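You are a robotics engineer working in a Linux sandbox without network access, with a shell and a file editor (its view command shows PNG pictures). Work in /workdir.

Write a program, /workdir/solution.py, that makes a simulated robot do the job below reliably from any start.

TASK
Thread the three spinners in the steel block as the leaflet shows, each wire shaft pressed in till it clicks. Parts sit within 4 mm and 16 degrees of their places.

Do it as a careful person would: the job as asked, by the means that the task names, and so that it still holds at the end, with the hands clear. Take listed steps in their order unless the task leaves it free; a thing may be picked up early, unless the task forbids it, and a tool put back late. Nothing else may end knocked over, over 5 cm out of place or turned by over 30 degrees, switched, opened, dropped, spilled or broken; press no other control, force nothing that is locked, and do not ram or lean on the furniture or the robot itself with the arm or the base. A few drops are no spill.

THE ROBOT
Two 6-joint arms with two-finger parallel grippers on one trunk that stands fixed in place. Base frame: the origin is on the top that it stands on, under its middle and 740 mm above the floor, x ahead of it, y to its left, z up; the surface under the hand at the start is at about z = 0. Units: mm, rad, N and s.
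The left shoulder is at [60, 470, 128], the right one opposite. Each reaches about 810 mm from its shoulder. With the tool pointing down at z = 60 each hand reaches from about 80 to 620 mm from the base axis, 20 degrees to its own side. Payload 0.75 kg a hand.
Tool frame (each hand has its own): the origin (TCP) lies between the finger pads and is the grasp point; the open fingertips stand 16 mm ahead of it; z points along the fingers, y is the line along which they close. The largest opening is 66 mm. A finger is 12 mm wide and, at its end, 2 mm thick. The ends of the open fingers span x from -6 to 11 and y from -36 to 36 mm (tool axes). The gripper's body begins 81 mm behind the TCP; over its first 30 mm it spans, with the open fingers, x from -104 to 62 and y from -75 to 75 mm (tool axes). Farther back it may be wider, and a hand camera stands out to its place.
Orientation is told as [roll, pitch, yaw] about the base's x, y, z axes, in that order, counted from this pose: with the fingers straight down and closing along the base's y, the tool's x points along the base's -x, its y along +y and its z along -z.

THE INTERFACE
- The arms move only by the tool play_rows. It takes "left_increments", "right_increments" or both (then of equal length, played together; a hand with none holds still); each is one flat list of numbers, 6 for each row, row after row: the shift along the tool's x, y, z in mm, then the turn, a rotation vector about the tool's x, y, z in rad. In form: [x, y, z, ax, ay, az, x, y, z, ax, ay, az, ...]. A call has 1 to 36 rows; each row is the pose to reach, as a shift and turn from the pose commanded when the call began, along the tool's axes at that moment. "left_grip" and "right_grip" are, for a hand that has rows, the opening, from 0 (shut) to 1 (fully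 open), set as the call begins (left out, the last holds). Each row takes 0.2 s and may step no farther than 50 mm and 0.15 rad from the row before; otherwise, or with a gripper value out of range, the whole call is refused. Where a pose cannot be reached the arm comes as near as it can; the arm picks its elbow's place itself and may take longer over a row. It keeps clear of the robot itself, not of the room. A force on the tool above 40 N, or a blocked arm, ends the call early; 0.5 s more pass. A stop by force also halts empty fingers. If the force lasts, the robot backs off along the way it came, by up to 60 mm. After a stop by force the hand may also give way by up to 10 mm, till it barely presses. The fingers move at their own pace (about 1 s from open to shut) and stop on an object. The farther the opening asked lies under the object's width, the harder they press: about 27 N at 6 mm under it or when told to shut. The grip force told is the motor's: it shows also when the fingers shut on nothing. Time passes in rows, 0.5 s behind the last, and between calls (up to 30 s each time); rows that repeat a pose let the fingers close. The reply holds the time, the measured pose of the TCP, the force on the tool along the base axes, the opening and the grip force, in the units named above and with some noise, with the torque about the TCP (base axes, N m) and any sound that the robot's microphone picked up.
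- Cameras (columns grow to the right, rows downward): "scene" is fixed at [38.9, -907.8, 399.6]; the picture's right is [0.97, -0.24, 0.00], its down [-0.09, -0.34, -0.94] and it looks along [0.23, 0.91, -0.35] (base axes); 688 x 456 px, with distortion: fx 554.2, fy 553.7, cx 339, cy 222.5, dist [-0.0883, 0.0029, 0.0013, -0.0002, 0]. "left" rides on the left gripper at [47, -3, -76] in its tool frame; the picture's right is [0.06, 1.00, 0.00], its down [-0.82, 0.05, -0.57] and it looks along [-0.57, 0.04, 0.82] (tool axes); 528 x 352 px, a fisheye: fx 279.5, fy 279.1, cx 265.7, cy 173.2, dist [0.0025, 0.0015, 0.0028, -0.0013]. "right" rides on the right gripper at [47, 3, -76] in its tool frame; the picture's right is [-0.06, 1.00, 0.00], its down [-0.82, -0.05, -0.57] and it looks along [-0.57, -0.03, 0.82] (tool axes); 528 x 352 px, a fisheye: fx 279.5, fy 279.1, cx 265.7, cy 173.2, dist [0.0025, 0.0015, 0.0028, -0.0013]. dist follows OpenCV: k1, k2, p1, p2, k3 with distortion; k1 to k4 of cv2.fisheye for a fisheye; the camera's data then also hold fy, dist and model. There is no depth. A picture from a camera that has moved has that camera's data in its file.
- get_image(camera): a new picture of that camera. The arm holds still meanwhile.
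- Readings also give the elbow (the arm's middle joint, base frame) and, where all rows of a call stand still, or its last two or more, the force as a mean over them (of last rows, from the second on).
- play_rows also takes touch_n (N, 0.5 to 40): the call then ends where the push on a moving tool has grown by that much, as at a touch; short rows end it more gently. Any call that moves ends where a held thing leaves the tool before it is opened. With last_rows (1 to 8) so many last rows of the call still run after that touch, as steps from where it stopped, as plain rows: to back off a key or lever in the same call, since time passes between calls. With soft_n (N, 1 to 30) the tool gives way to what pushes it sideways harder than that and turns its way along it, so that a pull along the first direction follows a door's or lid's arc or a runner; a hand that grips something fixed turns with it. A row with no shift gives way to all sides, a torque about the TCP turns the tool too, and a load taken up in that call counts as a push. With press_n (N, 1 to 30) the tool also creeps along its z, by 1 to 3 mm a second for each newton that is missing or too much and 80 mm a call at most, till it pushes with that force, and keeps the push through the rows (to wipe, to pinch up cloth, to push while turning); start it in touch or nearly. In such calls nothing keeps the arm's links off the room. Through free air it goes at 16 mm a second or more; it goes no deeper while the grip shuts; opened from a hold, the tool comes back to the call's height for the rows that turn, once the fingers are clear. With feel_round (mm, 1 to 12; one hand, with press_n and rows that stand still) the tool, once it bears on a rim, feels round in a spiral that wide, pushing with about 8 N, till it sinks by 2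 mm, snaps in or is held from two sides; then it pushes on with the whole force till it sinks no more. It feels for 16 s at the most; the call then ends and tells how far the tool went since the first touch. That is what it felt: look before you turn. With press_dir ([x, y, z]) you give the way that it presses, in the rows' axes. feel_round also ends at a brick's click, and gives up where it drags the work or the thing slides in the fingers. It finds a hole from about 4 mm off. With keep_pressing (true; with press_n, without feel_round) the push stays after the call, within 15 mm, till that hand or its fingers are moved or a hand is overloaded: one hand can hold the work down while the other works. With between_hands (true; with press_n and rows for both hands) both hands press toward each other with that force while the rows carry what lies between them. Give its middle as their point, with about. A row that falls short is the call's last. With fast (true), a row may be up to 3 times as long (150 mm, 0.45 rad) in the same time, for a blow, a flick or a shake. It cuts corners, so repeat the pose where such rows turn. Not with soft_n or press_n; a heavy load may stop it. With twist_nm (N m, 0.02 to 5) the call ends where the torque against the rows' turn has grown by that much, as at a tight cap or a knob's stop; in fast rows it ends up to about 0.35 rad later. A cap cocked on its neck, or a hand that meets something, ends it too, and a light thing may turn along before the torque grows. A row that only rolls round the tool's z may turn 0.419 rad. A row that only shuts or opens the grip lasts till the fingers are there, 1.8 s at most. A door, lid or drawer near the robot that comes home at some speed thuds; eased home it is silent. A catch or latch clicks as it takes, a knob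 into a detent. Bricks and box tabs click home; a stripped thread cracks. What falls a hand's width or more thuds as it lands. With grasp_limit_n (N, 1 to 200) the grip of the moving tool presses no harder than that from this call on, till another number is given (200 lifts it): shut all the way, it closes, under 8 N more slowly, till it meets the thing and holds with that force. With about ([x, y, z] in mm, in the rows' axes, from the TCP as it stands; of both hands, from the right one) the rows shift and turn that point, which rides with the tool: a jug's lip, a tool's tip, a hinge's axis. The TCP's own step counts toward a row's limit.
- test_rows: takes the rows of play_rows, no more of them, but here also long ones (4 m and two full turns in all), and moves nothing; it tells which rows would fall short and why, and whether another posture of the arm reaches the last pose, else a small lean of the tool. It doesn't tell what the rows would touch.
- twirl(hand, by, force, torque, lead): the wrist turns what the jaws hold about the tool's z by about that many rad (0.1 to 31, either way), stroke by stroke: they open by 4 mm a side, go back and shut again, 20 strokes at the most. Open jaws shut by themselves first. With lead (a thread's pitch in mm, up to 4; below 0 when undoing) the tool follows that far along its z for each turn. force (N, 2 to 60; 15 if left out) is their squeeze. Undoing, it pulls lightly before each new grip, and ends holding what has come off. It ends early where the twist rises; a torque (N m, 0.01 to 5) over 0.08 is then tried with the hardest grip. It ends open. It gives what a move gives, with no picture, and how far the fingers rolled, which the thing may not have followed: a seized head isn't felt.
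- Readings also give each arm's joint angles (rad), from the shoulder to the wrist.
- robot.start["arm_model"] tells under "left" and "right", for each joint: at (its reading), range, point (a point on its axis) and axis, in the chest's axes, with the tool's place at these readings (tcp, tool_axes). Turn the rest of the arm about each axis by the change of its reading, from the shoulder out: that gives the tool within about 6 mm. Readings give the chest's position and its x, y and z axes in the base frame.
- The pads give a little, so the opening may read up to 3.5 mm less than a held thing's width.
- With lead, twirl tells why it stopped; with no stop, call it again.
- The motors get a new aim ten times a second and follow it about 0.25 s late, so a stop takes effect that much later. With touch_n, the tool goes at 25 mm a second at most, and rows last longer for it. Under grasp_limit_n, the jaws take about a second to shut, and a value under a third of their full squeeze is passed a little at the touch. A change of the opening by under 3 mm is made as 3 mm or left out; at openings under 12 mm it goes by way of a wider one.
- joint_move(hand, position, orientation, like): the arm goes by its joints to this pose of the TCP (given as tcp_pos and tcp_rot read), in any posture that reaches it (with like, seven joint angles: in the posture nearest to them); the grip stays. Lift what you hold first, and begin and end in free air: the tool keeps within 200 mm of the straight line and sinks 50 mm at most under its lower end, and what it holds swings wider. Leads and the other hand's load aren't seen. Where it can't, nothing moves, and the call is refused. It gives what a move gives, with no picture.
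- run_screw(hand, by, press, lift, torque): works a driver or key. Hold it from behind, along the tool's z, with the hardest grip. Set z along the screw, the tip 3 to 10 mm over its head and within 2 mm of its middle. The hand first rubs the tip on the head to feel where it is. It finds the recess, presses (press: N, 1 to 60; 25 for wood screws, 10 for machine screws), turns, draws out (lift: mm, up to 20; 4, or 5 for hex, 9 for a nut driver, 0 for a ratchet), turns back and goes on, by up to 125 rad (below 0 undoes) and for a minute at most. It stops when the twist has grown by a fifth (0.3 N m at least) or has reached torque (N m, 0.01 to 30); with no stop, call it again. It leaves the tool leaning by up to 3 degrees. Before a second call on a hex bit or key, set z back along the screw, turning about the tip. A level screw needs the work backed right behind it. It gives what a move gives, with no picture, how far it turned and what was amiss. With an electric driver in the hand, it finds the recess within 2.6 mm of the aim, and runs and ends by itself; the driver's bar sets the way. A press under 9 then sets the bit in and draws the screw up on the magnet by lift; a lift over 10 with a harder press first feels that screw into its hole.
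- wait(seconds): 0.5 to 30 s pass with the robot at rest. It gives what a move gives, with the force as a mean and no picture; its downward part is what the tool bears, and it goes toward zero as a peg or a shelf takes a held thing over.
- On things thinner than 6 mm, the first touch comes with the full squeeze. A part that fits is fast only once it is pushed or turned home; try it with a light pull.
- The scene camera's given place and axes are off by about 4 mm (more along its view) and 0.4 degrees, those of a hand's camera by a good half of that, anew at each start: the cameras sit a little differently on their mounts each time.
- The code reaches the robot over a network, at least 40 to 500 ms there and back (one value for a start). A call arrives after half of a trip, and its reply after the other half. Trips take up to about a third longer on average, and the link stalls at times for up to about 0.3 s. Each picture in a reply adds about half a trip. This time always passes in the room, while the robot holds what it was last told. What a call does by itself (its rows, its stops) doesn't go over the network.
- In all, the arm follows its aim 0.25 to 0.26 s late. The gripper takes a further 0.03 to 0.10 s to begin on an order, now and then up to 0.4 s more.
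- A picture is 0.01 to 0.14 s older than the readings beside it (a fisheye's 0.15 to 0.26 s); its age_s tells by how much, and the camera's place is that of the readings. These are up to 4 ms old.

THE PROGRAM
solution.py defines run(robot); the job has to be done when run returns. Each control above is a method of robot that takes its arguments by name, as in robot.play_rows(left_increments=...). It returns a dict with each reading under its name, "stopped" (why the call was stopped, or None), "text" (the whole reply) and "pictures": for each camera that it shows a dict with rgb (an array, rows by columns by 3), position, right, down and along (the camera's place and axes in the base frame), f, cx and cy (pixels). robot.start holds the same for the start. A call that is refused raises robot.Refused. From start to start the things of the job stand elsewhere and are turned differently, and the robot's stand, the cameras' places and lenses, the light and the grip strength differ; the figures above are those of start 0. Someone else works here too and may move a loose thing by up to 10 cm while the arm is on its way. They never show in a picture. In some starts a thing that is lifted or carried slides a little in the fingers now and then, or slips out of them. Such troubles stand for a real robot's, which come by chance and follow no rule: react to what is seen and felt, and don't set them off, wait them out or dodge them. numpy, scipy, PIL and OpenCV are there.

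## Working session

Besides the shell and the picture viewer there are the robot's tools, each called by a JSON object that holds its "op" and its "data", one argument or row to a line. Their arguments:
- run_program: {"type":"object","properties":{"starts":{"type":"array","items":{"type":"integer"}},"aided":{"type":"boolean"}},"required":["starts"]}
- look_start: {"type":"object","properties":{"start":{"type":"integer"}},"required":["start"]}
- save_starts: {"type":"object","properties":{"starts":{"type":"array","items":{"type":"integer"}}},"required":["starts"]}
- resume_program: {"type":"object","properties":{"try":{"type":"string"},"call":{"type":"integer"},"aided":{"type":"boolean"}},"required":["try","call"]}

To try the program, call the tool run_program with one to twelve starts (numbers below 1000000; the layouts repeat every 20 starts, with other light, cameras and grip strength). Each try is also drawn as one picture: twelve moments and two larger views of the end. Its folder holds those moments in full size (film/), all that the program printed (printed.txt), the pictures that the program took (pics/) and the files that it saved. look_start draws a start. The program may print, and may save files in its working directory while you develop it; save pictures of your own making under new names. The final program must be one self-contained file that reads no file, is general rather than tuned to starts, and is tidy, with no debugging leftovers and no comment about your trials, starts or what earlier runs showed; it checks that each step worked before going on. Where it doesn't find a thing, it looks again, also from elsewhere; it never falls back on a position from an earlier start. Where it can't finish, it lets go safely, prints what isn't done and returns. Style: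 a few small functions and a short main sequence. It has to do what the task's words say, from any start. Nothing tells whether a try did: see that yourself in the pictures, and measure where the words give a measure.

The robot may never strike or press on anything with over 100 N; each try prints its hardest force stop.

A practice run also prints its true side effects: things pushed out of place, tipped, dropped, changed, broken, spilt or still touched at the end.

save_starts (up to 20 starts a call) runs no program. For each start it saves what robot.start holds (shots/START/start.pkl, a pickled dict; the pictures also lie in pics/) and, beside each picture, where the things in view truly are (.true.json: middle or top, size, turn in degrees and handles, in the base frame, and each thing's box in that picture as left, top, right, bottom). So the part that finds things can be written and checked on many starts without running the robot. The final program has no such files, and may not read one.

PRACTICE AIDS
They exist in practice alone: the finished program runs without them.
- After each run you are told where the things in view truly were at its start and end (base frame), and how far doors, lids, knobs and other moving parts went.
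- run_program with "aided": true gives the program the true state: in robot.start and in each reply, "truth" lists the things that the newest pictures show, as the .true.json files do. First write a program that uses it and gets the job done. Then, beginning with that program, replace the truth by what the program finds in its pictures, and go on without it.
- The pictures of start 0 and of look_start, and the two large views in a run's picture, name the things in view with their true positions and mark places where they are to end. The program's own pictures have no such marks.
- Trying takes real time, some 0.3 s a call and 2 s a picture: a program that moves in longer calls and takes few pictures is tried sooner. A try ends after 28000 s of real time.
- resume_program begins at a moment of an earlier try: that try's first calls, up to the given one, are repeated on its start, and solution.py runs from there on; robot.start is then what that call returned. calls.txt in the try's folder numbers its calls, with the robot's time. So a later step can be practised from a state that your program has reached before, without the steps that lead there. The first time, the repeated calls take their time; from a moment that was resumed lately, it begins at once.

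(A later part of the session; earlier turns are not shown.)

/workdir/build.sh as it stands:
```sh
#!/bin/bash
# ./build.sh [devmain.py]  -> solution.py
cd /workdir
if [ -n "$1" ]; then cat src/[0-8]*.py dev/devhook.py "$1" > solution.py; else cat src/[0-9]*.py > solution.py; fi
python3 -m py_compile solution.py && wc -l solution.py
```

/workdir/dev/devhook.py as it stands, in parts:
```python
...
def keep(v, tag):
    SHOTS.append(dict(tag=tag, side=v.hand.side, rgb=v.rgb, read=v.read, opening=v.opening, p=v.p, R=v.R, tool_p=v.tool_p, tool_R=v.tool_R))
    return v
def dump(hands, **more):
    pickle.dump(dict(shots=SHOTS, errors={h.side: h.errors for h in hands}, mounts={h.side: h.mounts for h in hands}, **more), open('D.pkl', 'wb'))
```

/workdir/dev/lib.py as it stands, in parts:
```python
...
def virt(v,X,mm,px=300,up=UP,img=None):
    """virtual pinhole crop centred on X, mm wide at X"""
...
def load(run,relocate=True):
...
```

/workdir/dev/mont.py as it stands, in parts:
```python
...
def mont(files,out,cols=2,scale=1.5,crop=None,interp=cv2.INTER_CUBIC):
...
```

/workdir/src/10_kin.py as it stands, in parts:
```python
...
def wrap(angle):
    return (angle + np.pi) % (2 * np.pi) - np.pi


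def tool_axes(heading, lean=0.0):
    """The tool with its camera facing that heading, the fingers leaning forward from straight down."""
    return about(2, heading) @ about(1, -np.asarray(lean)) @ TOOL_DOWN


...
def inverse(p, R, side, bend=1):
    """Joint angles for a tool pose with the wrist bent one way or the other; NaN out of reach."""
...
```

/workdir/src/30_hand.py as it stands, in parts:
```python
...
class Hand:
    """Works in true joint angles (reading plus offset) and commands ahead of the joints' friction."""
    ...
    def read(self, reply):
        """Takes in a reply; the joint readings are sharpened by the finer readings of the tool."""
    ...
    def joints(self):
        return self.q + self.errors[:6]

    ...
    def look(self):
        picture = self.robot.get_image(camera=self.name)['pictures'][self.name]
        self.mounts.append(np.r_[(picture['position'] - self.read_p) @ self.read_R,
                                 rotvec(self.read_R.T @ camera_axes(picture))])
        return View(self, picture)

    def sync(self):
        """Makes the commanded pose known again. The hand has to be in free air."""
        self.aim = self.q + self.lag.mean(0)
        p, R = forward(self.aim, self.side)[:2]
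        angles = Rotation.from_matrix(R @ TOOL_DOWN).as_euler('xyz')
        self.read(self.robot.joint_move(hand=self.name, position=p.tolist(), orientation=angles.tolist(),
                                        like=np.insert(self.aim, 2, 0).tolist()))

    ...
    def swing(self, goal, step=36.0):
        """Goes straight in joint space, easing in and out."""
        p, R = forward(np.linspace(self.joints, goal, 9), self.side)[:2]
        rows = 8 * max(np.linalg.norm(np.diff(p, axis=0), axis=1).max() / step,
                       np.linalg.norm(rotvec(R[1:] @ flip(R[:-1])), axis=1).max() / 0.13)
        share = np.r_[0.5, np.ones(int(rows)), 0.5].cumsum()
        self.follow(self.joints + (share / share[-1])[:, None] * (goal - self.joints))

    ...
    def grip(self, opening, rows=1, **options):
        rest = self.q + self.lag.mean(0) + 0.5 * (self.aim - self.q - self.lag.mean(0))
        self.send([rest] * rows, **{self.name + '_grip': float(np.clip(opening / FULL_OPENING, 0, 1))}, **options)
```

```bash
cd /workdir && cat src/10_kin.py src/20_cam.py src/30_hand.py src/40_calib.py
```

```text
"""Threads three inline spinners. Units: mm, rad; the base frame unless told otherwise."""
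import cv2
import numpy as np
from scipy import ndimage, sparse
from scipy.optimize import least_squares
from scipy.spatial.transform import Rotation

UP = np.array([0.0, 0.0, 1.0])
TOOL_DOWN = np.diag([-1.0, 1.0, -1.0])


# ---------------------------------------------------------------- geometry and kinematics

def unit(v):
    v = np.asarray(v, float)
    return v / (np.linalg.norm(v, axis=-1, keepdims=True) + 1e-12)


def turn(rotvec):
    return Rotation.from_rotvec(rotvec).as_matrix()


def rotvec(R):
    return Rotation.from_matrix(R).as_rotvec()


def about(axis, angle):
    """Rotations about the x (0), y (1) or z (2) axis, for any array of angles."""
    angle = np.asarray(angle, float)
    R = np.zeros(angle.shape + (3, 3))
    i, j = (axis + 1) % 3, (axis + 2) % 3
    R[..., axis, axis] = 1
    R[..., i, i] = R[..., j, j] = np.cos(angle)
    R[..., j, i] = np.sin(angle)
    R[..., i, j] = -np.sin(angle)
    return R


def flip(R):
    return np.swapaxes(R, -1, -2)


def apply(R, v):
    return np.einsum('...ij,...j->...i', R, v)


def wrap(angle):
    return (angle + np.pi) % (2 * np.pi) - np.pi


def tool_axes(heading, lean=0.0):
    """The tool with its camera facing that heading, the fingers leaning forward from straight down."""
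    return about(2, heading) @ about(1, -np.asarray(lean)) @ TOOL_DOWN


JOINT_LOW = np.array([-3.054, -1.815, 0.035, -3.054, -1.832, -3.054])
JOINT_HIGH = np.array([3.054, 1.221, 3.106, 3.054, 2.199, 3.054])
UPPER_ARM, FOREARM, WRIST = np.array([60.0, 0.0, 300.0]), 300.0, 199.8


def shoulder(side):
    return np.array([60.0, -470.0 * side, 128.0])


def forward(q, side):
    """TCP, tool axes, elbow and wrist for joint angles q; side is 1 (right) or -1 (left)."""
    upper = about(2, side * q[..., 0]) @ about(1, q[..., 1])
    fore = upper @ about(1, q[..., 2])
    R = fore @ about(2, side * q[..., 3]) @ about(1, q[..., 4]) @ about(2, side * q[..., 5])
    elbow = shoulder(side) + upper @ UPPER_ARM
    wrist = elbow + FOREARM * fore[..., 2]
    return wrist + WRIST * R[..., 2], R, elbow, wrist


def inverse(p, R, side, bend=1):
    """Joint angles for a tool pose with the wrist bent one way or the other; NaN out of reach."""
    w = p - WRIST * R[..., 2] - shoulder(side)
    out, dist, upper = np.hypot(w[..., 0], w[..., 1]), np.linalg.norm(w, axis=-1), np.linalg.norm(UPPER_ARM)
    cosine = (dist ** 2 + upper ** 2 - FOREARM ** 2) / (2 * dist * upper)
    waist = np.arctan2(w[..., 1], w[..., 0])
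    rise = np.arctan2(out, w[..., 2]) - np.arccos(np.where(abs(cosine) < 1, cosine, np.nan))
    lift = rise - np.arctan2(UPPER_ARM[0], UPPER_ARM[2])
    fore = np.arctan2(out - upper * np.sin(rise), w[..., 2] - upper * np.cos(rise))
    M = flip(about(2, waist) @ about(1, fore)) @ R
    return np.stack([side * waist, lift, fore - lift,
                     side * np.arctan2(bend * M[..., 1, 2], bend * M[..., 0, 2]),
                     bend * np.arccos(np.clip(M[..., 2, 2], -1, 1)),
                     side * np.arctan2(bend * M[..., 2, 1], -bend * M[..., 2, 0])], -1)


def jacobian(q, side):
    """The TCP's shift and the tool's turn for each joint's turn."""
    p, R = forward(q + 1e-6 * np.vstack([np.zeros(6), np.eye(6)]), side)[:2]
    return np.hstack([p[1:] - p[0], rotvec(R[1:] @ R[0].T)]).T / 1e-6


# ---------------------------------------------------------------- hand cameras

def camera_axes(picture):
    u, _, v = np.linalg.svd(np.array([picture['right'], picture['down'], picture['along']]).T)
    return u @ v


class Lens:
    """A fisheye lens: points in the camera's axes to pixels and back."""

    def __init__(self, picture):
        self.focal = np.array([picture['f'], picture['fy']])
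        self.centre = np.array([picture['cx'], picture['cy']])
        self.dist = np.r_[np.array(picture['dist'])[::-1], 1.0]

    def pixels(self, points):
        off = np.hypot(points[..., 0], points[..., 1]) + 1e-12
        angle = np.arctan2(off, points[..., 2])
        return points[..., :2] * (angle * np.polyval(self.dist, angle ** 2) / off)[..., None] * self.focal + self.centre

    def rays(self, pixels):
        m = (np.asarray(pixels, float) - self.centre) / self.focal
        bent = np.linalg.norm(m, axis=-1) + 1e-12
        angle = bent
        for _ in range(4):
            angle = bent / np.polyval(self.dist, angle ** 2)
        return np.concatenate([m * (np.sin(angle) / bent)[..., None], np.cos(angle)[..., None]], -1)


def corrected(p, R, q, side, offsets):
    """Where a frame on the hand truly is, that is read at (p, R) with the joints reading q."""
    p0, R0 = forward(q, side)[:2]
    p1, R1 = forward(q + offsets, side)[:2]
    change = R1 @ flip(R0)
    return p1 + apply(change, p - p0), change @ R


def true_camera(p, R, q, side, errors):
    """A camera's true pose; errors are six joint offsets, then the mount's shift and turn."""
    p, R = corrected(p, R, q, side, errors[:6])
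    return p + R @ errors[6:9], R @ turn(errors[9:])


class View:
    """A picture of a hand's camera, with the true pose of the camera and of the tool."""

    def __init__(self, hand, picture):
        self.hand, self.lens, self.rgb = hand, hand.lens, picture['rgb']
        self.read = (np.array(picture['position'], float), camera_axes(picture), hand.q.copy())
        self.opening = hand.opening
        self.locate()

    def locate(self):
        self.p, self.R = true_camera(*self.read, self.hand.side, self.hand.errors)
        shift, axes = self.hand.mount()
        self.tool_R = self.R @ axes.T
        self.tool_p = self.p - self.tool_R @ shift

    def pixels(self, points):
        return self.lens.pixels((np.asarray(points, float) - self.p) @ self.R)

    def rays(self, pixels):
        return self.lens.rays(pixels) @ self.R.T

    def on_level(self, pixels, height):
        rays = self.rays(pixels)
        return self.p + rays * ((height - self.p[2]) / np.minimum(rays[..., 2], -1e-3))[..., None]


def crossing(origins, rays):
    """The point nearest to all rays."""
    across = np.eye(3) - rays[:, :, None] * rays[:, None, :]
    return np.linalg.solve(across.sum(0) + 1e-9 * np.eye(3), apply(across, origins).sum(0))


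# ---------------------------------------------------------------- one arm with its gripper and camera

FULL_OPENING = 66.0


class Stopped(Exception):
    """A move ended early or went astray."""


class Hand:
    """Works in true joint angles (reading plus offset) and commands ahead of the joints' friction."""

    def __init__(self, robot, name):
        self.robot, self.name, self.side = robot, name, 1 if name == 'right' else -1
        self.lens = Lens(robot.start['pictures'][name])
        self.errors, self.mounts = np.zeros(12), []
        self.lag = np.array([[-3.0, -36.0, -14.0, -4.0, -5.0, -4.0], [3.0, -2.0, 3.0, 4.0, 5.0, 4.0]]) * 1e-3
        self.read(robot.start)
        self.aim = self.q.copy()

    def read(self, reply):
        """Takes in a reply; the joint readings are sharpened by the finer readings of the tool."""
        self.reply, self.opening = reply, reply[self.name + '_opening']
        q = np.delete(reply[self.name + '_joint angles'], 2)
        self.read_p = np.array(reply[self.name + '_tcp_pos'], float)
        self.read_R = Rotation.from_euler('xyz', reply[self.name + '_tcp_rot']).as_matrix() @ TOOL_DOWN
        p, R = forward(q, self.side)[:2]
        weight = np.array([8.0] * 3 + [1000.0] * 3)
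        J = jacobian(q, self.side) * weight[:, None]
        gap = np.r_[self.read_p - p, rotvec(self.read_R @ R.T)] * weight
        self.q = q + np.linalg.solve(J.T @ J + 1e6 * np.eye(6), J.T @ gap)

    @property
    def joints(self):
        return self.q + self.errors[:6]

    @property
    def pose(self):
        return forward(self.joints, self.side)[:2]

    def mount(self):
        """The camera's true place and axes in the tool's frame."""
        mean = np.median(self.mounts, 0)
        axes = turn(mean[3:])
        return mean[:3] + axes @ self.errors[6:9], axes @ turn(self.errors[9:])

    def look(self):
        picture = self.robot.get_image(camera=self.name)['pictures'][self.name]
        self.mounts.append(np.r_[(picture['position'] - self.read_p) @ self.read_R,
                                 rotvec(self.read_R.T @ camera_axes(picture))])
        return View(self, picture)

    def sync(self):
        """Makes the commanded pose known again. The hand has to be in free air."""
        self.aim = self.q + self.lag.mean(0)
        p, R = forward(self.aim, self.side)[:2]
        angles = Rotation.from_matrix(R @ TOOL_DOWN).as_euler('xyz')
        self.read(self.robot.joint_move(hand=self.name, position=p.tolist(), orientation=angles.tolist(),
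                                        like=np.insert(self.aim, 2, 0).tolist()))

    def send(self, aims, **options):
        """Plays these commanded joint angles as rows, with more rows where a step is too long."""
        aims = np.vstack([self.aim, aims])
        p, R = forward(aims, self.side)[:2]
        size = np.maximum(np.linalg.norm(np.diff(p, axis=0), axis=1) / 44,
                          np.linalg.norm(rotvec(R[1:] @ flip(R[:-1])), axis=1) / 0.135)
        aims = np.vstack([np.linspace(a, b, int(n) + 2)[1:] for a, b, n in zip(aims, aims[1:], size)])
        for part in np.array_split(aims, -(-len(aims) // 36)):
            p0, R0 = forward(self.aim, self.side)[:2]
            p, R = forward(part, self.side)[:2]
            rows = np.hstack([(p - p0) @ R0, rotvec(R0.T @ R)])
            self.read(self.robot.play_rows(**{self.name + '_increments': rows.ravel().tolist()}, **options))
            self.aim = part[-1]
            if self.reply['stopped']:
                self.aim = self.q + self.lag.mean(0)
                raise Stopped(self.reply['stopped'])

    def follow(self, path, learn=True, **options):
        """Moves through these true joint angles, a row each, and learns the friction from where it ends."""
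        at, aim, way, aims = self.q, self.aim, np.zeros(6), []
        for q in np.asarray(path) - self.errors[:6]:
            moves = abs(q - at) > 8e-4
            way = np.where(moves, np.sign(q - at), way)
            at = np.where(moves, q, at)
            aim = np.where(moves, q + np.where(way > 0, self.lag[1], self.lag[0]), aim)
            aims.append(aim)
        first = np.asarray(path)[min(2, len(path) - 1)] - self.joints
        taken_up = self.q + self.lag.mean(0) + 0.4 * np.sign(first) * np.diff(self.lag, axis=0)[0]
        start = self.q
        self.send([np.where(abs(first) > 8e-4, taken_up, self.aim)] + aims, **options)
        if learn:
            self.learn_lag(way, at - start)

    def learn_lag(self, way, travel):
        surprise = np.clip(self.aim - self.q - np.where(way > 0, self.lag[1], self.lag[0]), -0.012, 0.012)
        gain = np.where(way == 0, 0, np.where(abs(travel) > 0.008, 0.6, 0.25))
        self.lag += gain * surprise * np.array([np.where(way < 0, 1, 0.4), np.where(way > 0, 1, 0.4)])

    def reach(self, p, R):
        """True joint angles for a tool pose, in the arm's present posture."""
        q = inverse(p, R, self.side, np.sign(self.joints[4]))
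        q[..., [3, 5]] = self.joints[[3, 5]] + wrap(q[..., [3, 5]] - self.joints[[3, 5]])
        return q

    def swing(self, goal, step=36.0):
        """Goes straight in joint space, easing in and out."""
        p, R = forward(np.linspace(self.joints, goal, 9), self.side)[:2]
        rows = 8 * max(np.linalg.norm(np.diff(p, axis=0), axis=1).max() / step,
                       np.linalg.norm(rotvec(R[1:] @ flip(R[:-1])), axis=1).max() / 0.13)
        share = np.r_[0.5, np.ones(int(rows)), 0.5].cumsum()
        self.follow(self.joints + (share / share[-1])[:, None] * (goal - self.joints))

    def line(self, p, R=None, step=12.0, **options):
        """Takes the TCP straight to a pose, step mm a row."""
        p0, R0 = self.pose
        spin = np.zeros(3) if R is None else rotvec(R @ R0.T)
        rows = int(max(np.linalg.norm(p - p0) / step, np.linalg.norm(spin) / 0.08)) + 1
        share = np.arange(1, rows + 1)[:, None] / rows
        path = self.reach(p0 + share * (p - p0), turn(share * spin) @ R0)
        if not (np.all(path > JOINT_LOW) and np.all(path < JOINT_HIGH)):
            raise Stopped('out of reach')
        self.follow(path, **options)

    def settle(self, p, R, within=0.7, tries=6):
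        """Corrects the pose till the TCP is that near."""
        for _ in range(tries):
            if np.linalg.norm(self.pose[0] - p) < within:
                return True
            self.line(p, R)
        return False

    def grip(self, opening, rows=1, **options):
        rest = self.q + self.lag.mean(0) + 0.5 * (self.aim - self.q - self.lag.mean(0))
        self.send([rest] * rows, **{self.name + '_grip': float(np.clip(opening / FULL_OPENING, 0, 1))}, **options)


# ---------------------------------------------------------------- self-calibration

ERROR_SPREAD = np.r_[np.radians([3.0] * 6), [3.0] * 3, np.radians([0.25] * 3)]


def features(view):
    grey = cv2.cvtColor(view.rgb, cv2.COLOR_RGB2GRAY)
    grey = np.clip(grey * (190.0 / np.percentile(grey, 97)), 0, 255).astype(np.uint8)
    free = ~ndimage.binary_dilation(view.fingers(), iterations=5)
    points, marks = cv2.SIFT_create(900, contrastThreshold=0.02, enable_precise_upscale=True).detectAndCompute(
        grey, free.astype(np.uint8))
    if marks is None:
        return np.zeros((0, 2)), np.zeros((0, 128), np.float32)
    return np.array([k.pt for k in points]), np.sqrt(marks / marks.sum(1, keepdims=True))


def matches(view_a, found_a, view_b, found_b):
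    """Indices of features that look alike and agree with one motion of the camera."""
    (pixels_a, marks_a), (pixels_b, marks_b) = found_a, found_b
    if min(len(marks_a), len(marks_b)) < 15:
        return np.zeros((2, 0), int)
    gap = np.sqrt(np.maximum(2 - 2 * marks_a @ marks_b.T, 0))
    best, second = np.partition(gap, 1, axis=1)[:, :2].T
    a, b = np.arange(len(gap)), gap.argmin(1)
    rays_a, rays_b = view_a.lens.rays(pixels_a), view_b.lens.rays(pixels_b[b])
    good = (gap.argmin(0)[b] == a) & (best < 0.72 * second) & (best < 0.4) & (rays_a[:, 2] > 0.3) & (rays_b[:, 2] > 0.3)
    if good.sum() < 12:
        return np.zeros((2, 0), int)
    flat_a, flat_b = (r[good, :2] / r[good, 2:] for r in (rays_a, rays_b))
    agree = cv2.findEssentialMat(flat_a, flat_b, np.eye(3), cv2.RANSAC, 0.999, 0.004)[1]
    if agree is None or agree.sum() < 12:
        return np.zeros((2, 0), int)
    return np.array([a[good], b[good]])[:, agree[:, 0] > 0]


def tracks(views):
    """Spots seen in three views or more: (view, spot) and pixel of each sighting, and the spots' rough places."""
    found = [features(v) for v in views]
    first = np.cumsum([0] + [len(f[0]) for f in found])
    links = np.hstack([matches(views[i], found[i], views[j], found[j]) + first[[i, j], None]
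                       for i in range(len(views)) for j in range(i)])
    graph = sparse.coo_matrix((np.ones(links.shape[1]), tuple(links)), (first[-1], first[-1]))
    group = sparse.csgraph.connected_components(graph, directed=False)[1]
    seen_in = np.repeat(np.arange(len(views)), np.diff(first))
    pixels = np.vstack([f[0] for f in found])
    rays = np.vstack([v.rays(f[0]) for v, f in zip(views, found)])
    origins = np.array([v.p for v in views])[seen_in]
    sightings, spots = [], []
    for g in np.flatnonzero(np.bincount(group) >= 3):
        members = np.flatnonzero(group == g)
        members = members[np.bincount(seen_in[members])[seen_in[members]] == 1]
        if len(members) < 3 or np.ptp(origins[members], axis=0).max() < 40:
            continue
        spot = crossing(origins[members], rays[members])
        if np.median((unit(spot - origins[members]) * rays[members]).sum(1)) > 0.99 and abs(spot[2] - 100) < 300:
            sightings += [(seen_in[m], len(spots), m) for m in members]
            spots.append(spot)
    view, spot, member = np.array(sightings, int).reshape(-1, 3).T
    return view, spot, pixels[member], np.array(spots)


def camera_poses(views, hands, errors):
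    poses = [true_camera(*v.read, v.hand.side, errors[hands.index(v.hand)]) for v in views]
    return np.array([p for p, _ in poses]), np.array([R for _, R in poses])


def calibrate(hands, views):
    """Bundle adjustment of both arms' joint offsets and camera mounts. Gives the spots and the misfit in pixels."""
    view, spot, pixels, spots = tracks(views)
    errors, spread = np.array([h.errors for h in hands]), np.tile(ERROR_SPREAD, len(hands))
    lens = views[0].lens
    for step in range(16):
        p, R = camera_poses(views, hands, errors)
        moved = [camera_poses(views, hands, errors + 1e-5 * d.reshape(errors.shape)) for d in np.eye(errors.size)]
        by_error = np.stack([np.hstack([p1 - p, rotvec(R1 @ flip(R))]) / 1e-5 for p1, R1 in moved], -1)
        arm = spots[spot] - p[view]
        local = apply(flip(R[view]), arm)
        misfit = pixels - lens.pixels(local)
        by_spot = np.stack([(lens.pixels(local + 1e-3 * d) - pixels + misfit) / 1e-3 for d in np.eye(3)], -1) @ flip(R[view])
        size = np.linalg.norm(misfit, axis=1)
        weight = (1 / 0.3 / np.sqrt(1 + (size / max(0.4, 20 * 0.6 ** step)) ** 2))[:, None, None]
        A = np.concatenate([-by_spot, np.cross(by_spot, arm[:, None])], -1) @ by_error[view] * weight
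        B, r = by_spot * weight, misfit[..., None] * weight
        sums = sparse.csr_matrix((np.ones(len(spot)), (spot, np.arange(len(spot)))))
        BB, BA, Br = ((sums @ (flip(B) @ M).reshape(len(spot), -1)).reshape(len(spots), 3, -1) for M in (B, A, r))
        BB = np.linalg.inv(BB + 1e-4 * np.eye(3))
        normal = (flip(A) @ A).sum(0) - (flip(BA) @ BB @ BA).sum(0) + np.diag(spread ** -2)
        pull = (flip(A) @ r).sum(0) - (flip(BA) @ BB @ Br).sum(0) - (errors.ravel() / spread ** 2)[:, None]
        change = np.linalg.solve(normal, pull)
        spots += (BB @ (Br - BA @ change))[..., 0]
        errors += change.reshape(errors.shape)
    for hand, e in zip(hands, errors):
        hand.errors = e
    for v in views:
        v.locate()
    return spots[np.bincount(spot, size < 1.0) >= 3], float(np.median(size))
```

```bash
cd /workdir && cat dev/lib.py dev/devhook.py dev/m1.py dev/mont.py dev/t9.py dev/t7.py
```

```text
import sys,glob,pickle,json,time
for f in sorted(glob.glob('/workdir/src/[0-8]*.py')): exec(compile(open(f).read(),f,'exec'),globals())
np.set_printoptions(precision=2,suppress=True,linewidth=220,sign=' ')
sys.path.insert(0,'/workdir/dev')
from mont import mont
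def virt(v,X,mm,px=300,up=UP,img=None):
    """virtual pinhole crop centred on X, mm wide at X"""
    d=np.linalg.norm(X-v.p); z=(X-v.p)/d; x=np.cross(z,up)
    if np.linalg.norm(x)<0.15: x=v.R[:,0]-z*(v.R[:,0]@z)
    x=unit(x); y=np.cross(z,x)
    g=(np.arange(px)-(px-1)/2)*mm/px; G=X+g[None,:,None]*x+g[:,None,None]*y
    u=v.pixels(G).astype(np.float32)
    im=cv2.remap(v.rgb if img is None else img,u[...,0],u[...,1],cv2.INTER_CUBIC)[...,::-1].copy()
    def pr(P):
        r=np.asarray(P,float)-v.p; r=r*(d/(r@z))[...,None]+v.p-X
        return np.stack([r@x,r@y],-1)*px/mm+(px-1)/2
    return im,pr
def ortho(v,centre,mm,res,z,yaw=0):
    g=(np.arange(int(mm/res))-(int(mm/res)-1)/2)*res; R=about(2,yaw)
    G=np.r_[centre[:2],z]-g[:,None,None]*R[:,0]-g[None,:,None]*R[:,1]
    u=v.pixels(G).astype(np.float32); return cv2.remap(v.rgb,u[...,0],u[...,1],cv2.INTER_CUBIC)[...,::-1].copy()
class FakeHand:
    def __init__(s,side,pic): s.side=side; s.lens=Lens(pic); s.errors=np.zeros(12); s.mounts=[]; s.name='right' if side>0 else 'left'
    def mount(s):
        m=np.mean(s.mounts,0); R=turn(m[3:]); return m[:3]+R@s.errors[6:9],R@turn(s.errors[9:])
def load_old(run,errors=None):
    P=pickle.load(open(run+'/D.pkl','rb'))[0]; H={}; V=[]
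    for p in P:
        s=1 if p['side']=='right' else -1
        h=H.setdefault(s,FakeHand(s,p['pic'])); h.q=p['q0']; h.opening=p['opening']
        h.mounts.append(np.r_[p['R'].T@(p['pic']['position']-p['p']),rotvec(p['R'].T@camera_axes(p['pic']))])
        v=View(h,p['pic']); v.tag=p['tag']; v.truth=p['truth']; V.append(v)
    if errors is not None:
        H[-1].errors,H[1].errors=np.array(errors[0]),np.array(errors[1])
    for v in V: v.locate()
    return V,H
PIC0=dict(f=279.5,fy=279.1,cx=265.7,cy=173.2,dist=[0.0025,0.0015,0.0028,-0.0013])
def load(run,relocate=True):
    D=pickle.load(open(f'/workdir/runs/{run}/D.pkl','rb')); H={}; V=[]
    for s in D['errors']: H[s]=FakeHand(s,PIC0); H[s].errors=D['errors'][s]; H[s].mounts=D['mounts'][s]
    for d in D['shots']:
        v=View.__new__(View); v.__dict__.update(d); v.hand=H[d['side']]; v.lens=v.hand.lens
        if relocate: v.locate()
        V.append(v)
    return V,H,D
import pickle, time
np.set_printoptions(precision=2, suppress=True, linewidth=200)
SHOTS = []
def keep(v, tag):
    SHOTS.append(dict(tag=tag, side=v.hand.side, rgb=v.rgb, read=v.read, opening=v.opening, p=v.p, R=v.R, tool_p=v.tool_p, tool_R=v.tool_R))
    return v
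def dump(hands, **more):
    pickle.dump(dict(shots=SHOTS, errors={h.side: h.errors for h in hands}, mounts={h.side: h.mounts for h in hands}, **more), open('D.pkl', 'wb'))
CAL=[[0.006363, 0.004304, 0.000909, -0.043011, 0.020802, -0.034083, -0.309362, -4.157966, 1.024074, -0.000412, 0.001016, 0.001395], [0.002416, 0.000345, 0.001117, 0.017455, -0.015117, -0.029081, 1.052687, 1.577068, 4.229184, -0.001258, 0.003723, 0.002831]]
def run(robot):
    L,R=Hand(robot,'left'),Hand(robot,'right'); rad=np.radians
    L.errors,R.errors=np.array(CAL)
    for h in (L,R):
        h.sync(); h.swing(inverse(np.array([260,-380.*h.side,270]),tool_axes(0),h.side)); print(h.lag*1000)
    def view(h,X,head,lean,at,tag,n=1):
        Rt=tool_axes(rad(head),rad(lean)); p=np.array(X,float)-Rt@np.array(at,float)
        hi=p.copy(); hi[2]=max(hi[2],250); q=inverse(hi,Rt,h.side)
        if not np.all((q>JOINT_LOW)&(q<JOINT_HIGH)) or not np.isfinite(inverse(p,Rt,h.side)).all(): print('unreachable',tag); return
        h.swing(q); h.line(p,Rt,step=25); e=[h.pose[0]-p]
        for k in range(n): h.line(p,Rt); e.append(h.pose[0]-p)
        print(tag,*e); keep(h.look(),tag); h.line(hi,Rt,step=30)
    try:
        for head,lean in((0,-20),(0,15),(-90,0),(60,0)):
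            view(L,[378,410,12],head,lean,[-15,0,42],'skirt',3)
        view(L,[378,410,12],90,25,[-15,0,85],'skirt')
        view(L,[342,354,7],-90,-20,[-15,0,62],'weight',3)
        view(L,[342,354,7],-90,15,[-15,0,62],'weight',3)
        view(L,[342,354,7],0,0,[-15,0,62],'weight',3)
        view(L,[303,200,38],0,-25,[-15,0,45],'weight_up',3)
        view(L,[266,299,60],0,-25,[-5,0,25],'skirt_up',3)
        view(L,[266,299,60],0,30,[-5,0,45],'skirt_up')
        view(L,[331,-10,22],-60,-25,[-5,0,25],'hole',3)
        view(L,[331,-10,22],-60,10,[-5,0,25],'hole',3)
        view(L,[424,235,120],0,45,[-25,0,45],'wire')
        view(L,[424,235,160],5,45,[0,0,20],'wire')
        view(L,[424,235,70],5,45,[-15,0,30],'wire')
        view(L,[424,235,120],-40,40,[-25,0,75],'wire')
        L.swing(inverse(np.array([260,380.,270]),tool_axes(0),-1))
        view(R,[241,-284,32],0,-25,[-5,0,22],'bead',3)
        view(R,[241,-284,32],0,35,[-5,0,30],'bead',3)
        for head,lean in((0,-20),(90,0),(-60,0),(150,0),(60,25),(-30,25)):
            view(R,[435,-372,10],head,lean,[-25,0,72],'blade60')
        for head,lean in((0,-20),(90,0),(-90,0),(150,0),(45,35),(-30,25)):
            view(R,[281,-387,17],head,lean,[-25,0,70],'blade45')
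        Rt=tool_axes(rad(75),rad(55)); R.swing(inverse(np.array([290,-190.,270]),Rt,1))
        for head in (0,-45,-90,-135,-170,45):
            L.swing(inverse(np.array([320,60.,210]),tool_axes(rad(head)),-1)); keep(L.look(),'self'); keep(R.look(),'gripper')
        L.swing(inverse(np.array([320,-20.,260]),tool_axes(rad(-90)),-1))
        for op in (66,40,25,14,7,0):
            L.grip(op,6); keep(L.look(),'self'); keep(R.look(),'gripper'); print(op,L.opening)
        for h in (L,R): print(h.lag*1000)
    finally: dump((L,R))
import cv2,sys,numpy as np
def mont(files,out,cols=2,scale=1.5,crop=None,interp=cv2.INTER_CUBIC):
    ims=[]
    for f in files:
        im=cv2.imread(f) if isinstance(f,str) else f
        if crop: im=im[crop[1]:crop[3],crop[0]:crop[2]]
        im=cv2.resize(im,None,fx=scale,fy=scale,interpolation=interp)
        if isinstance(f,str): cv2.putText(im,f.split('/')[-1][:-4],(3,14),0,0.5,(0,255,255),1)
        ims.append(im)
    h=max(i.shape[0] for i in ims); w=max(i.shape[1] for i in ims)
    ims=[cv2.copyMakeBorder(i,0,h-i.shape[0],0,w-i.shape[1],0) for i in ims]
    while len(ims)%cols: ims.append(np.zeros_like(ims[0]))
    cv2.imwrite(out,np.vstack([np.hstack(ims[i:i+cols]) for i in range(0,len(ims),cols)]))
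if __name__=='__main__':
    import argparse
    a=argparse.ArgumentParser(); a.add_argument('files',nargs='+'); a.add_argument('-o',default='/workdir/pics/m.png'); a.add_argument('-c',type=int,default=2); a.add_argument('-s',type=float,default=1.5); a.add_argument('-r',default=None)
    a=a.parse_args(); mont(a.files,a.o,a.c,a.s,[int(x) for x in a.r.split(',')] if a.r else None)
from lib import *
cal=pickle.load(open('cal.pkl','rb'))
V,H=load_old('../runs/007_start9',cal[9][0]); V=[v for v in V if v.tag=='far']
for h in H.values():
    G=np.array([cv2.cvtColor(v.rgb,cv2.COLOR_RGB2GRAY) for v in V if v.hand is h]); h.m=ndimage.binary_dilation(np.percentile(G,80,axis=0)<65,iterations=4)
res=0.8; xs=np.arange(640,-40,-res); ys=np.arange(560,-560,-res)
G=np.stack(np.broadcast_arrays(xs[:,None],ys[None,:],12.),-1); S=[]
for v in V:
    u=v.pixels(G).astype(np.float32); im=cv2.remap(v.rgb,u[...,0],u[...,1],cv2.INTER_LINEAR).astype(np.float16)
    ok=cv2.remap((~v.hand.m).astype(np.uint8),u[...,0],u[...,1],cv2.INTER_NEAREST)>0
    im[~ok]=np.nan; S.append(im)
out=np.zeros(G.shape,np.uint8)
import warnings; warnings.simplefilter('ignore')
for i in range(0,len(xs),50): out[i:i+50]=np.nan_to_num(np.nanmedian(np.array([s[i:i+50] for s in S],np.float32),0))
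out=out[...,::-1].copy()
for x in range(0,640,100): cv2.line(out,(0,int((640-x)/res)),(15,int((640-x)/res)),(0,255,255)); cv2.putText(out,str(x),(16,int((640-x)/res)+4),0,0.4,(0,255,255))
for y in range(-500,560,100): cv2.line(out,(int((560-y)/res),0),(int((560-y)/res),15),(0,255,255)); cv2.putText(out,str(y),(int((560-y)/res)-10,28),0,0.4,(0,255,255))
cv2.imwrite('../pics/m1.png',out)
for s in (1,9):
    X=cal[s][1]; X=X[(X[:,2]>30)&(X[:,0]>420)&(abs(X[:,1])<250)]
    for it in range(8):
        A=np.c_[X[:,1],X[:,2],np.ones(len(X))]; c=np.linalg.lstsq(A,X[:,0],rcond=None)[0]; r=abs(A@c-X[:,0]); X=X[r<max(1.5,3*np.median(r))]
    print(s,len(X),c,np.median(r),X.min(0),X.max(0))
from lib import *
out={}
for s in (1,9):
    V,H=load_old(f'../runs/007_start{s}')
    for h in H.values():
        G=np.array([cv2.cvtColor(v.rgb,cv2.COLOR_RGB2GRAY) for v in V if v.hand is h]); h.m=np.percentile(G,80,axis=0)<65
    View.fingers=lambda v:v.hand.m
    V=[v for v in V if v.tag=='far']; hs=[H[-1],H[1]]
    t=time.time(); X,e=calibrate(hs,V); E=np.array([h.errors for h in hs]); sc=np.r_[[57.3]*6,1,1,1,[57.3]*3]
    print(s,len(X),e,time.time()-t); print(E*sc); out[s]=(E.copy(),X)
    ref=[(v.p.copy(),v.R.copy(),v.tool_p.copy()) for v in V]
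    for k in range(3):
        for h in hs: h.errors=np.zeros(12)
        for v in V: v.locate()
        X2,e=calibrate(hs,V[k::3])
        for v in V: v.locate()
        print(len(X2),e,'tcp diff',np.abs([v.tool_p-r[2] for v,r in zip(V,ref)]).max(0),'rot',np.degrees(np.abs([rotvec(v.R@r[1].T) for v,r in zip(V,ref)]).max(0)))
    z=X[abs(X[:,2]-8)<20,2]; print(np.histogram(z,np.arange(-4.5,30))[0])
pickle.dump(out,open('cal.pkl','wb'))
```

```bash
cd /workdir/dev && cat > v1.py <<'E'
from lib import *
V,H,D=load('011_start9')
ims=[v.rgb[...,::-1] for v in V]
mont(ims[:4],'../pics/m.png',2,1.4)
mont([virt(v,np.array([378,410,12.]),80,400)[0] for v in V],'../pics/m2.png',3,1)
E
python3 v1.py; ls ../runs/011_start9 ../runs/011_start9/film
```

```text
../runs/011_start9:
D.pkl
calls.txt
film
film.png
pics
printed.txt
solution.py

../runs/011_start9/film:
00_0s.png
01_7s.png
02_12s.png
03_18s.png
04_24s.png
05_30s.png
06_35s.png
07_43s.png
08_48s.png
09_54s.png
10_64s.png
11_67s.png
```

View /workdir/pics/m.png

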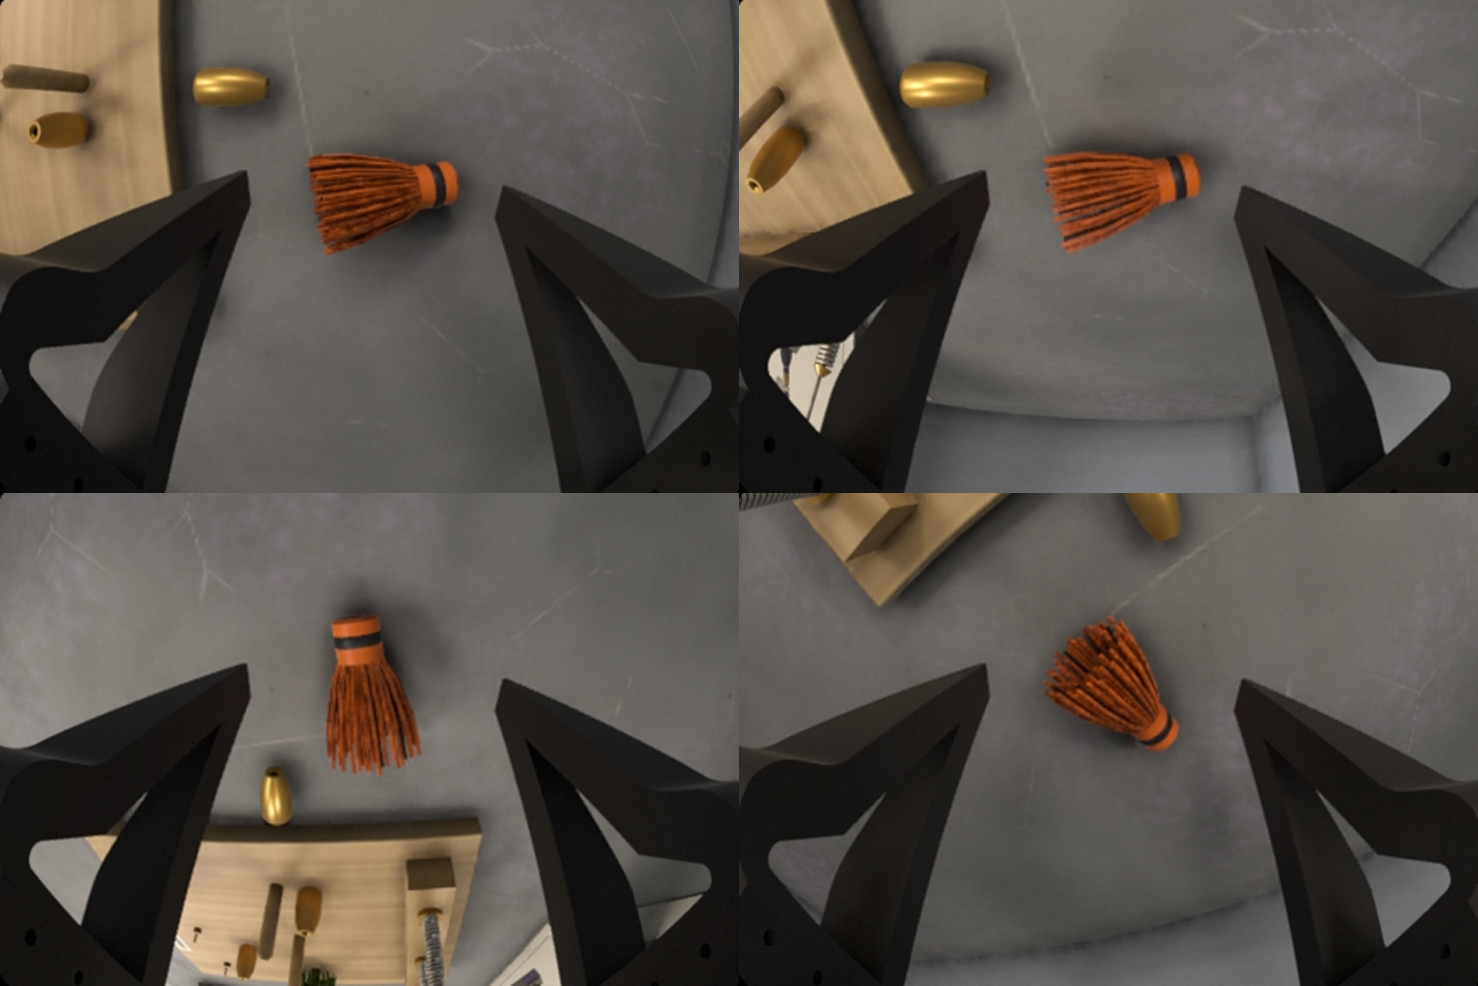

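View /workdir/pics/m2.png

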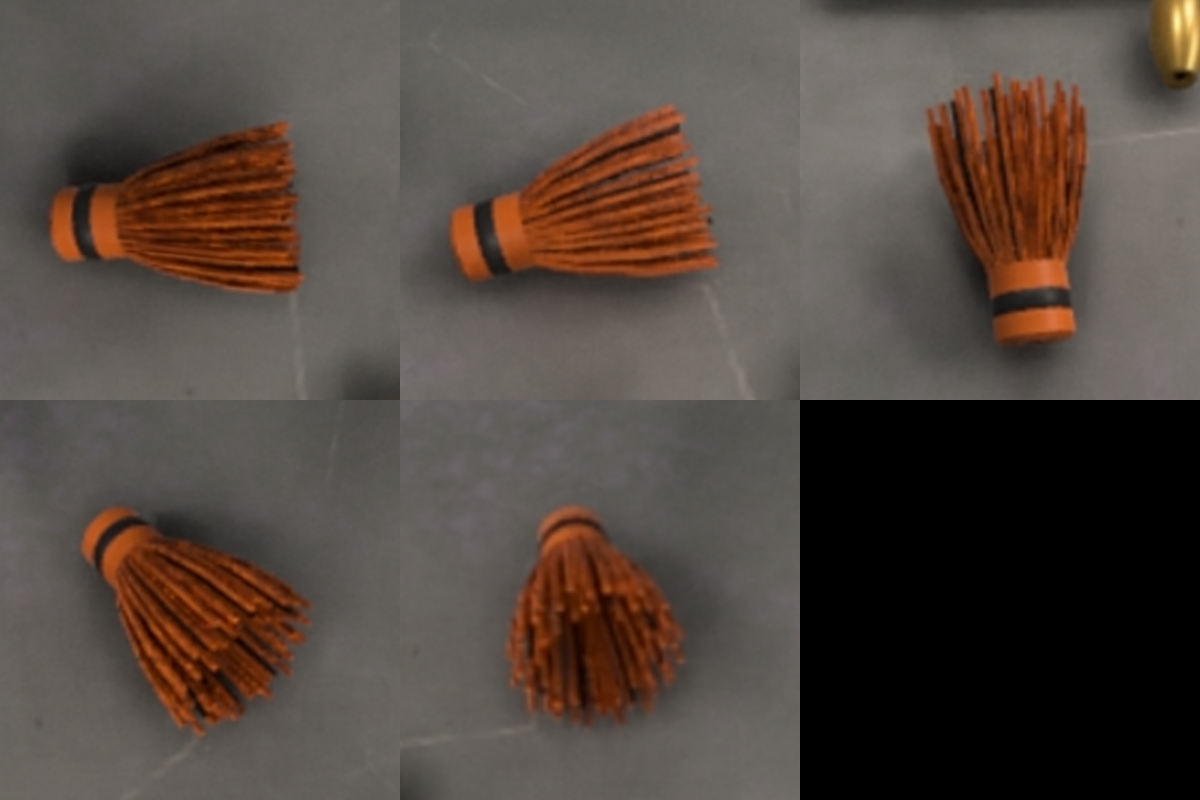

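```bash
cd /workdir/dev && python3 t9.py && ls ../runs/007_start9/pics | head -5; cat ../runs/011_start9/printed.txt | head -40; cat ../runs/011_start9/calls.txt | head -20
```

```text
1 333 [ -0.     0.56 510.83] 0.61009288339676 [ 527.03 -247.85   31.05] [ 658.06  117.14  263.39]
9 403 [   0.03    0.58  506.38] 0.3792006776593553 [ 518.14 -186.41   30.  ] [ 657.    224.68  256.94]
000_left.json
000_left.png
000_right.json
000_right.png
000_scene.json
[[ -7.44 -28.8  -13.61  -3.36  -5.1   -6.3 ]
 [  1.23   0.88   3.99   5.61   4.96   3.08]]
[[ -4.87 -29.77 -13.22  -2.26  -4.97  -2.64]
 [  2.25   0.49   4.94   4.7    5.07   4.54]]
skirt [0.16 0.88 0.06] [-1.42  0.13 -1.42] [ 1.08 -0.43  1.1 ] [-0.04 -0.68 -0.56]
skirt [-1.01 -1.77  1.51] [2.98 0.88 0.78] [-1.31  0.28 -0.24] [ 1.56 -0.6   1.08]
skirt [0.56 0.75 0.41] [-1.18 -0.14 -1.04] [2.75 0.12 0.26] [-1.8  -0.16 -1.71]
skirt [ 1.19 -1.27  2.86] [ 1.03 -0.39 -0.02] [-0.11  0.05 -0.01] [ 0.    0.37 -0.47]
skirt [ 7.21 -2.2  12.98] [ 6.54 -1.93 12.76]
Traceback (most recent call last):
  File "solution.py", line 431, in run
    view(L,[342,354,7],-90,-20,[-15,0,62],'weight',3)
    ~~~~^^^^^^^^^^^^^^^^^^^^^^^^^^^^^^^^^^^^^^^^^^^^^
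  File "solution.py", line 425, in view
    for k in range(n): h.line(p,Rt); e.append(h.pose[0]-p)
                       ~~~~~~^^^^^^
  File "solution.py", line 293, in line
    self.follow(path, **options)
    ~~~~~~~~~~~^^^^^^^^^^^^^^^^^
  File "solution.py", line 261, in follow
    self.send([np.where(abs(first) > 8e-4, taken_up, self.aim)] + aims, **options)
    ~~~~~~~~~^^^^^^^^^^^^^^^^^^^^^^^^^^^^^^^^^^^^^^^^^^^^^^^^^^^^^^^^^^^^^^^^^^^^^
  File "solution.py", line 247, in send
    raise Stopped(self.reply['stopped'])
<run_path>.Stopped: stopped in row 3 (left hand): the force on the tool passed its limit at 40 N (the readings are from after the stop); the commanded pose is now the measured one
1 0.8 s joint_move
2 3.3 s play_rows
3 4.1 s joint_move
4 7.1 s play_rows
5 8.8 s play_rows
6 11.2 s play_rows
7 12.2 s play_rows
8 13.2 s play_rows
9 14.1 s play_rows
10 14.2 s get_image
11 16.4 s play_rows
12 18.4 s play_rows
13 20.9 s play_rows
14 21.9 s play_rows
15 22.9 s play_rows
16 23.8 s play_rows
17 23.9 s get_image
18 26.1 s play_rows
19 29.7 s play_rows
20 32.0 s play_rows
```

View /workdir/pics/m1.png

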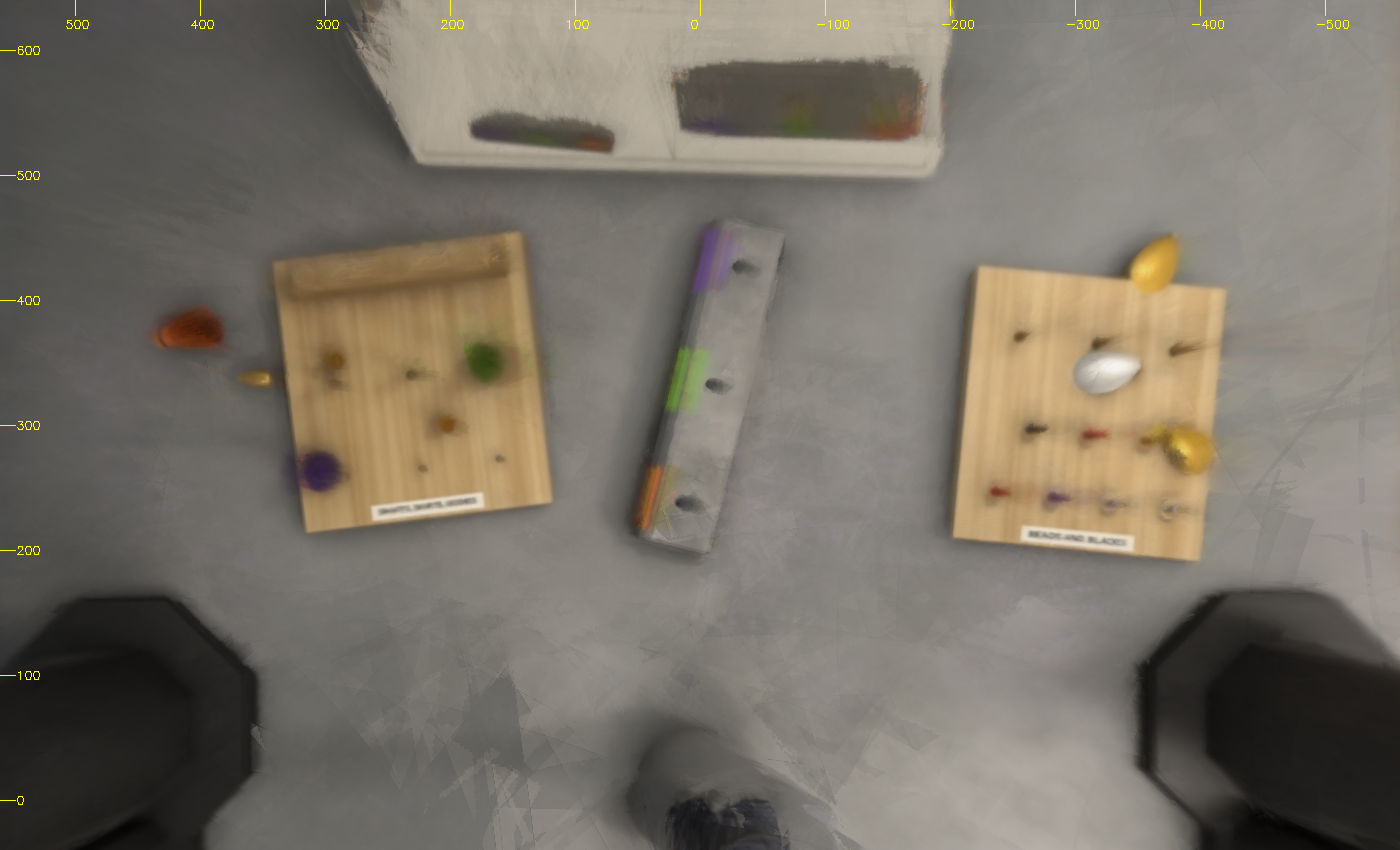

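View /workdir/runs/011_start9/film.png

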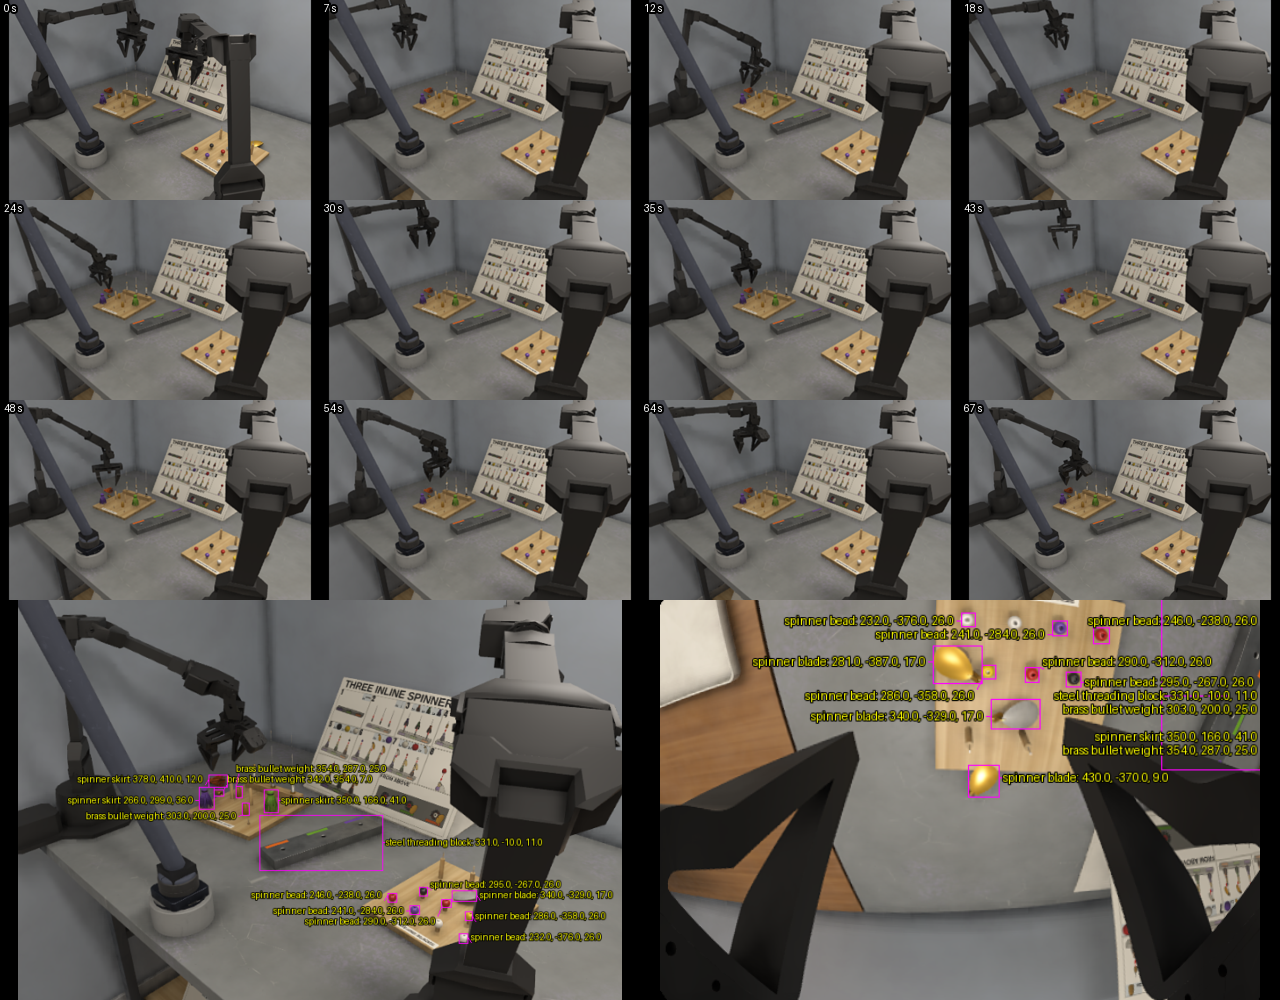

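```bash
cd /workdir && python3 - <<'E'
import re
s=open('src/30_hand.py').read()
s=s.replace("self.aim = self.q + self.lag.mean(0)\n                raise","self.aim = self.q.copy()\n                raise")
open('src/30_hand.py','w').write(s)
E
cat > dev/cal9.txt <<'E'
CAL=[[0.006363, 0.004304, 0.000909, -0.043011, 0.020802, -0.034083, -0.309362, -4.157966, 1.024074, -0.000412, 0.001016, 0.001395], [0.002416, 0.000345, 0.001117, 0.017455, -0.015117, -0.029081, 1.052687, 1.577068, 4.229184, -0.001258, 0.003723, 0.002831]]
E
cat dev/cal9.txt > dev/m2.py; cat >> dev/m2.py <<'E'
def run(robot):
    L,R=Hand(robot,'left'),Hand(robot,'right'); rad=np.radians
    L.errors,R.errors=np.array(CAL)
    for h in (L,R):
        h.sync(); h.swing(inverse(np.array([260,-380.*h.side,270]),tool_axes(0),h.side))
    try:
        Rt=tool_axes(rad(65),rad(60)); R.swing(inverse(np.array([260,-150.,260]),Rt,1))
        for head in (0,-25,-70,-115,-160,-205,20,65):
            q=inverse(np.array([340,50.,190]),tool_axes(rad(head)),-1); q[5]=L.joints[5]+wrap(q[5]-L.joints[5]) if abs(L.joints[5]+wrap(q[5]-L.joints[5]))<3 else q[5]
            L.swing(q); keep(L.look(),'self'); keep(R.look(),'gripper')
        L.swing(inverse(np.array([300,-50.,270]),tool_axes(rad(-115)),-1))
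        for op in (66,40,25,14,7,0):
            L.grip(op,6); keep(L.look(),'self'); keep(R.look(),'gripper'); print(op,L.opening)
        L.swing(inverse(np.array([300,-50.,270]),tool_axes(rad(-25)),-1)); keep(L.look(),'self'); keep(R.look(),'gripper')
        for h in (L,R): print(h.lag*1000)
    finally: dump((L,R))
E
./build.sh dev/m2.py
```

```text
430 solution.py
```

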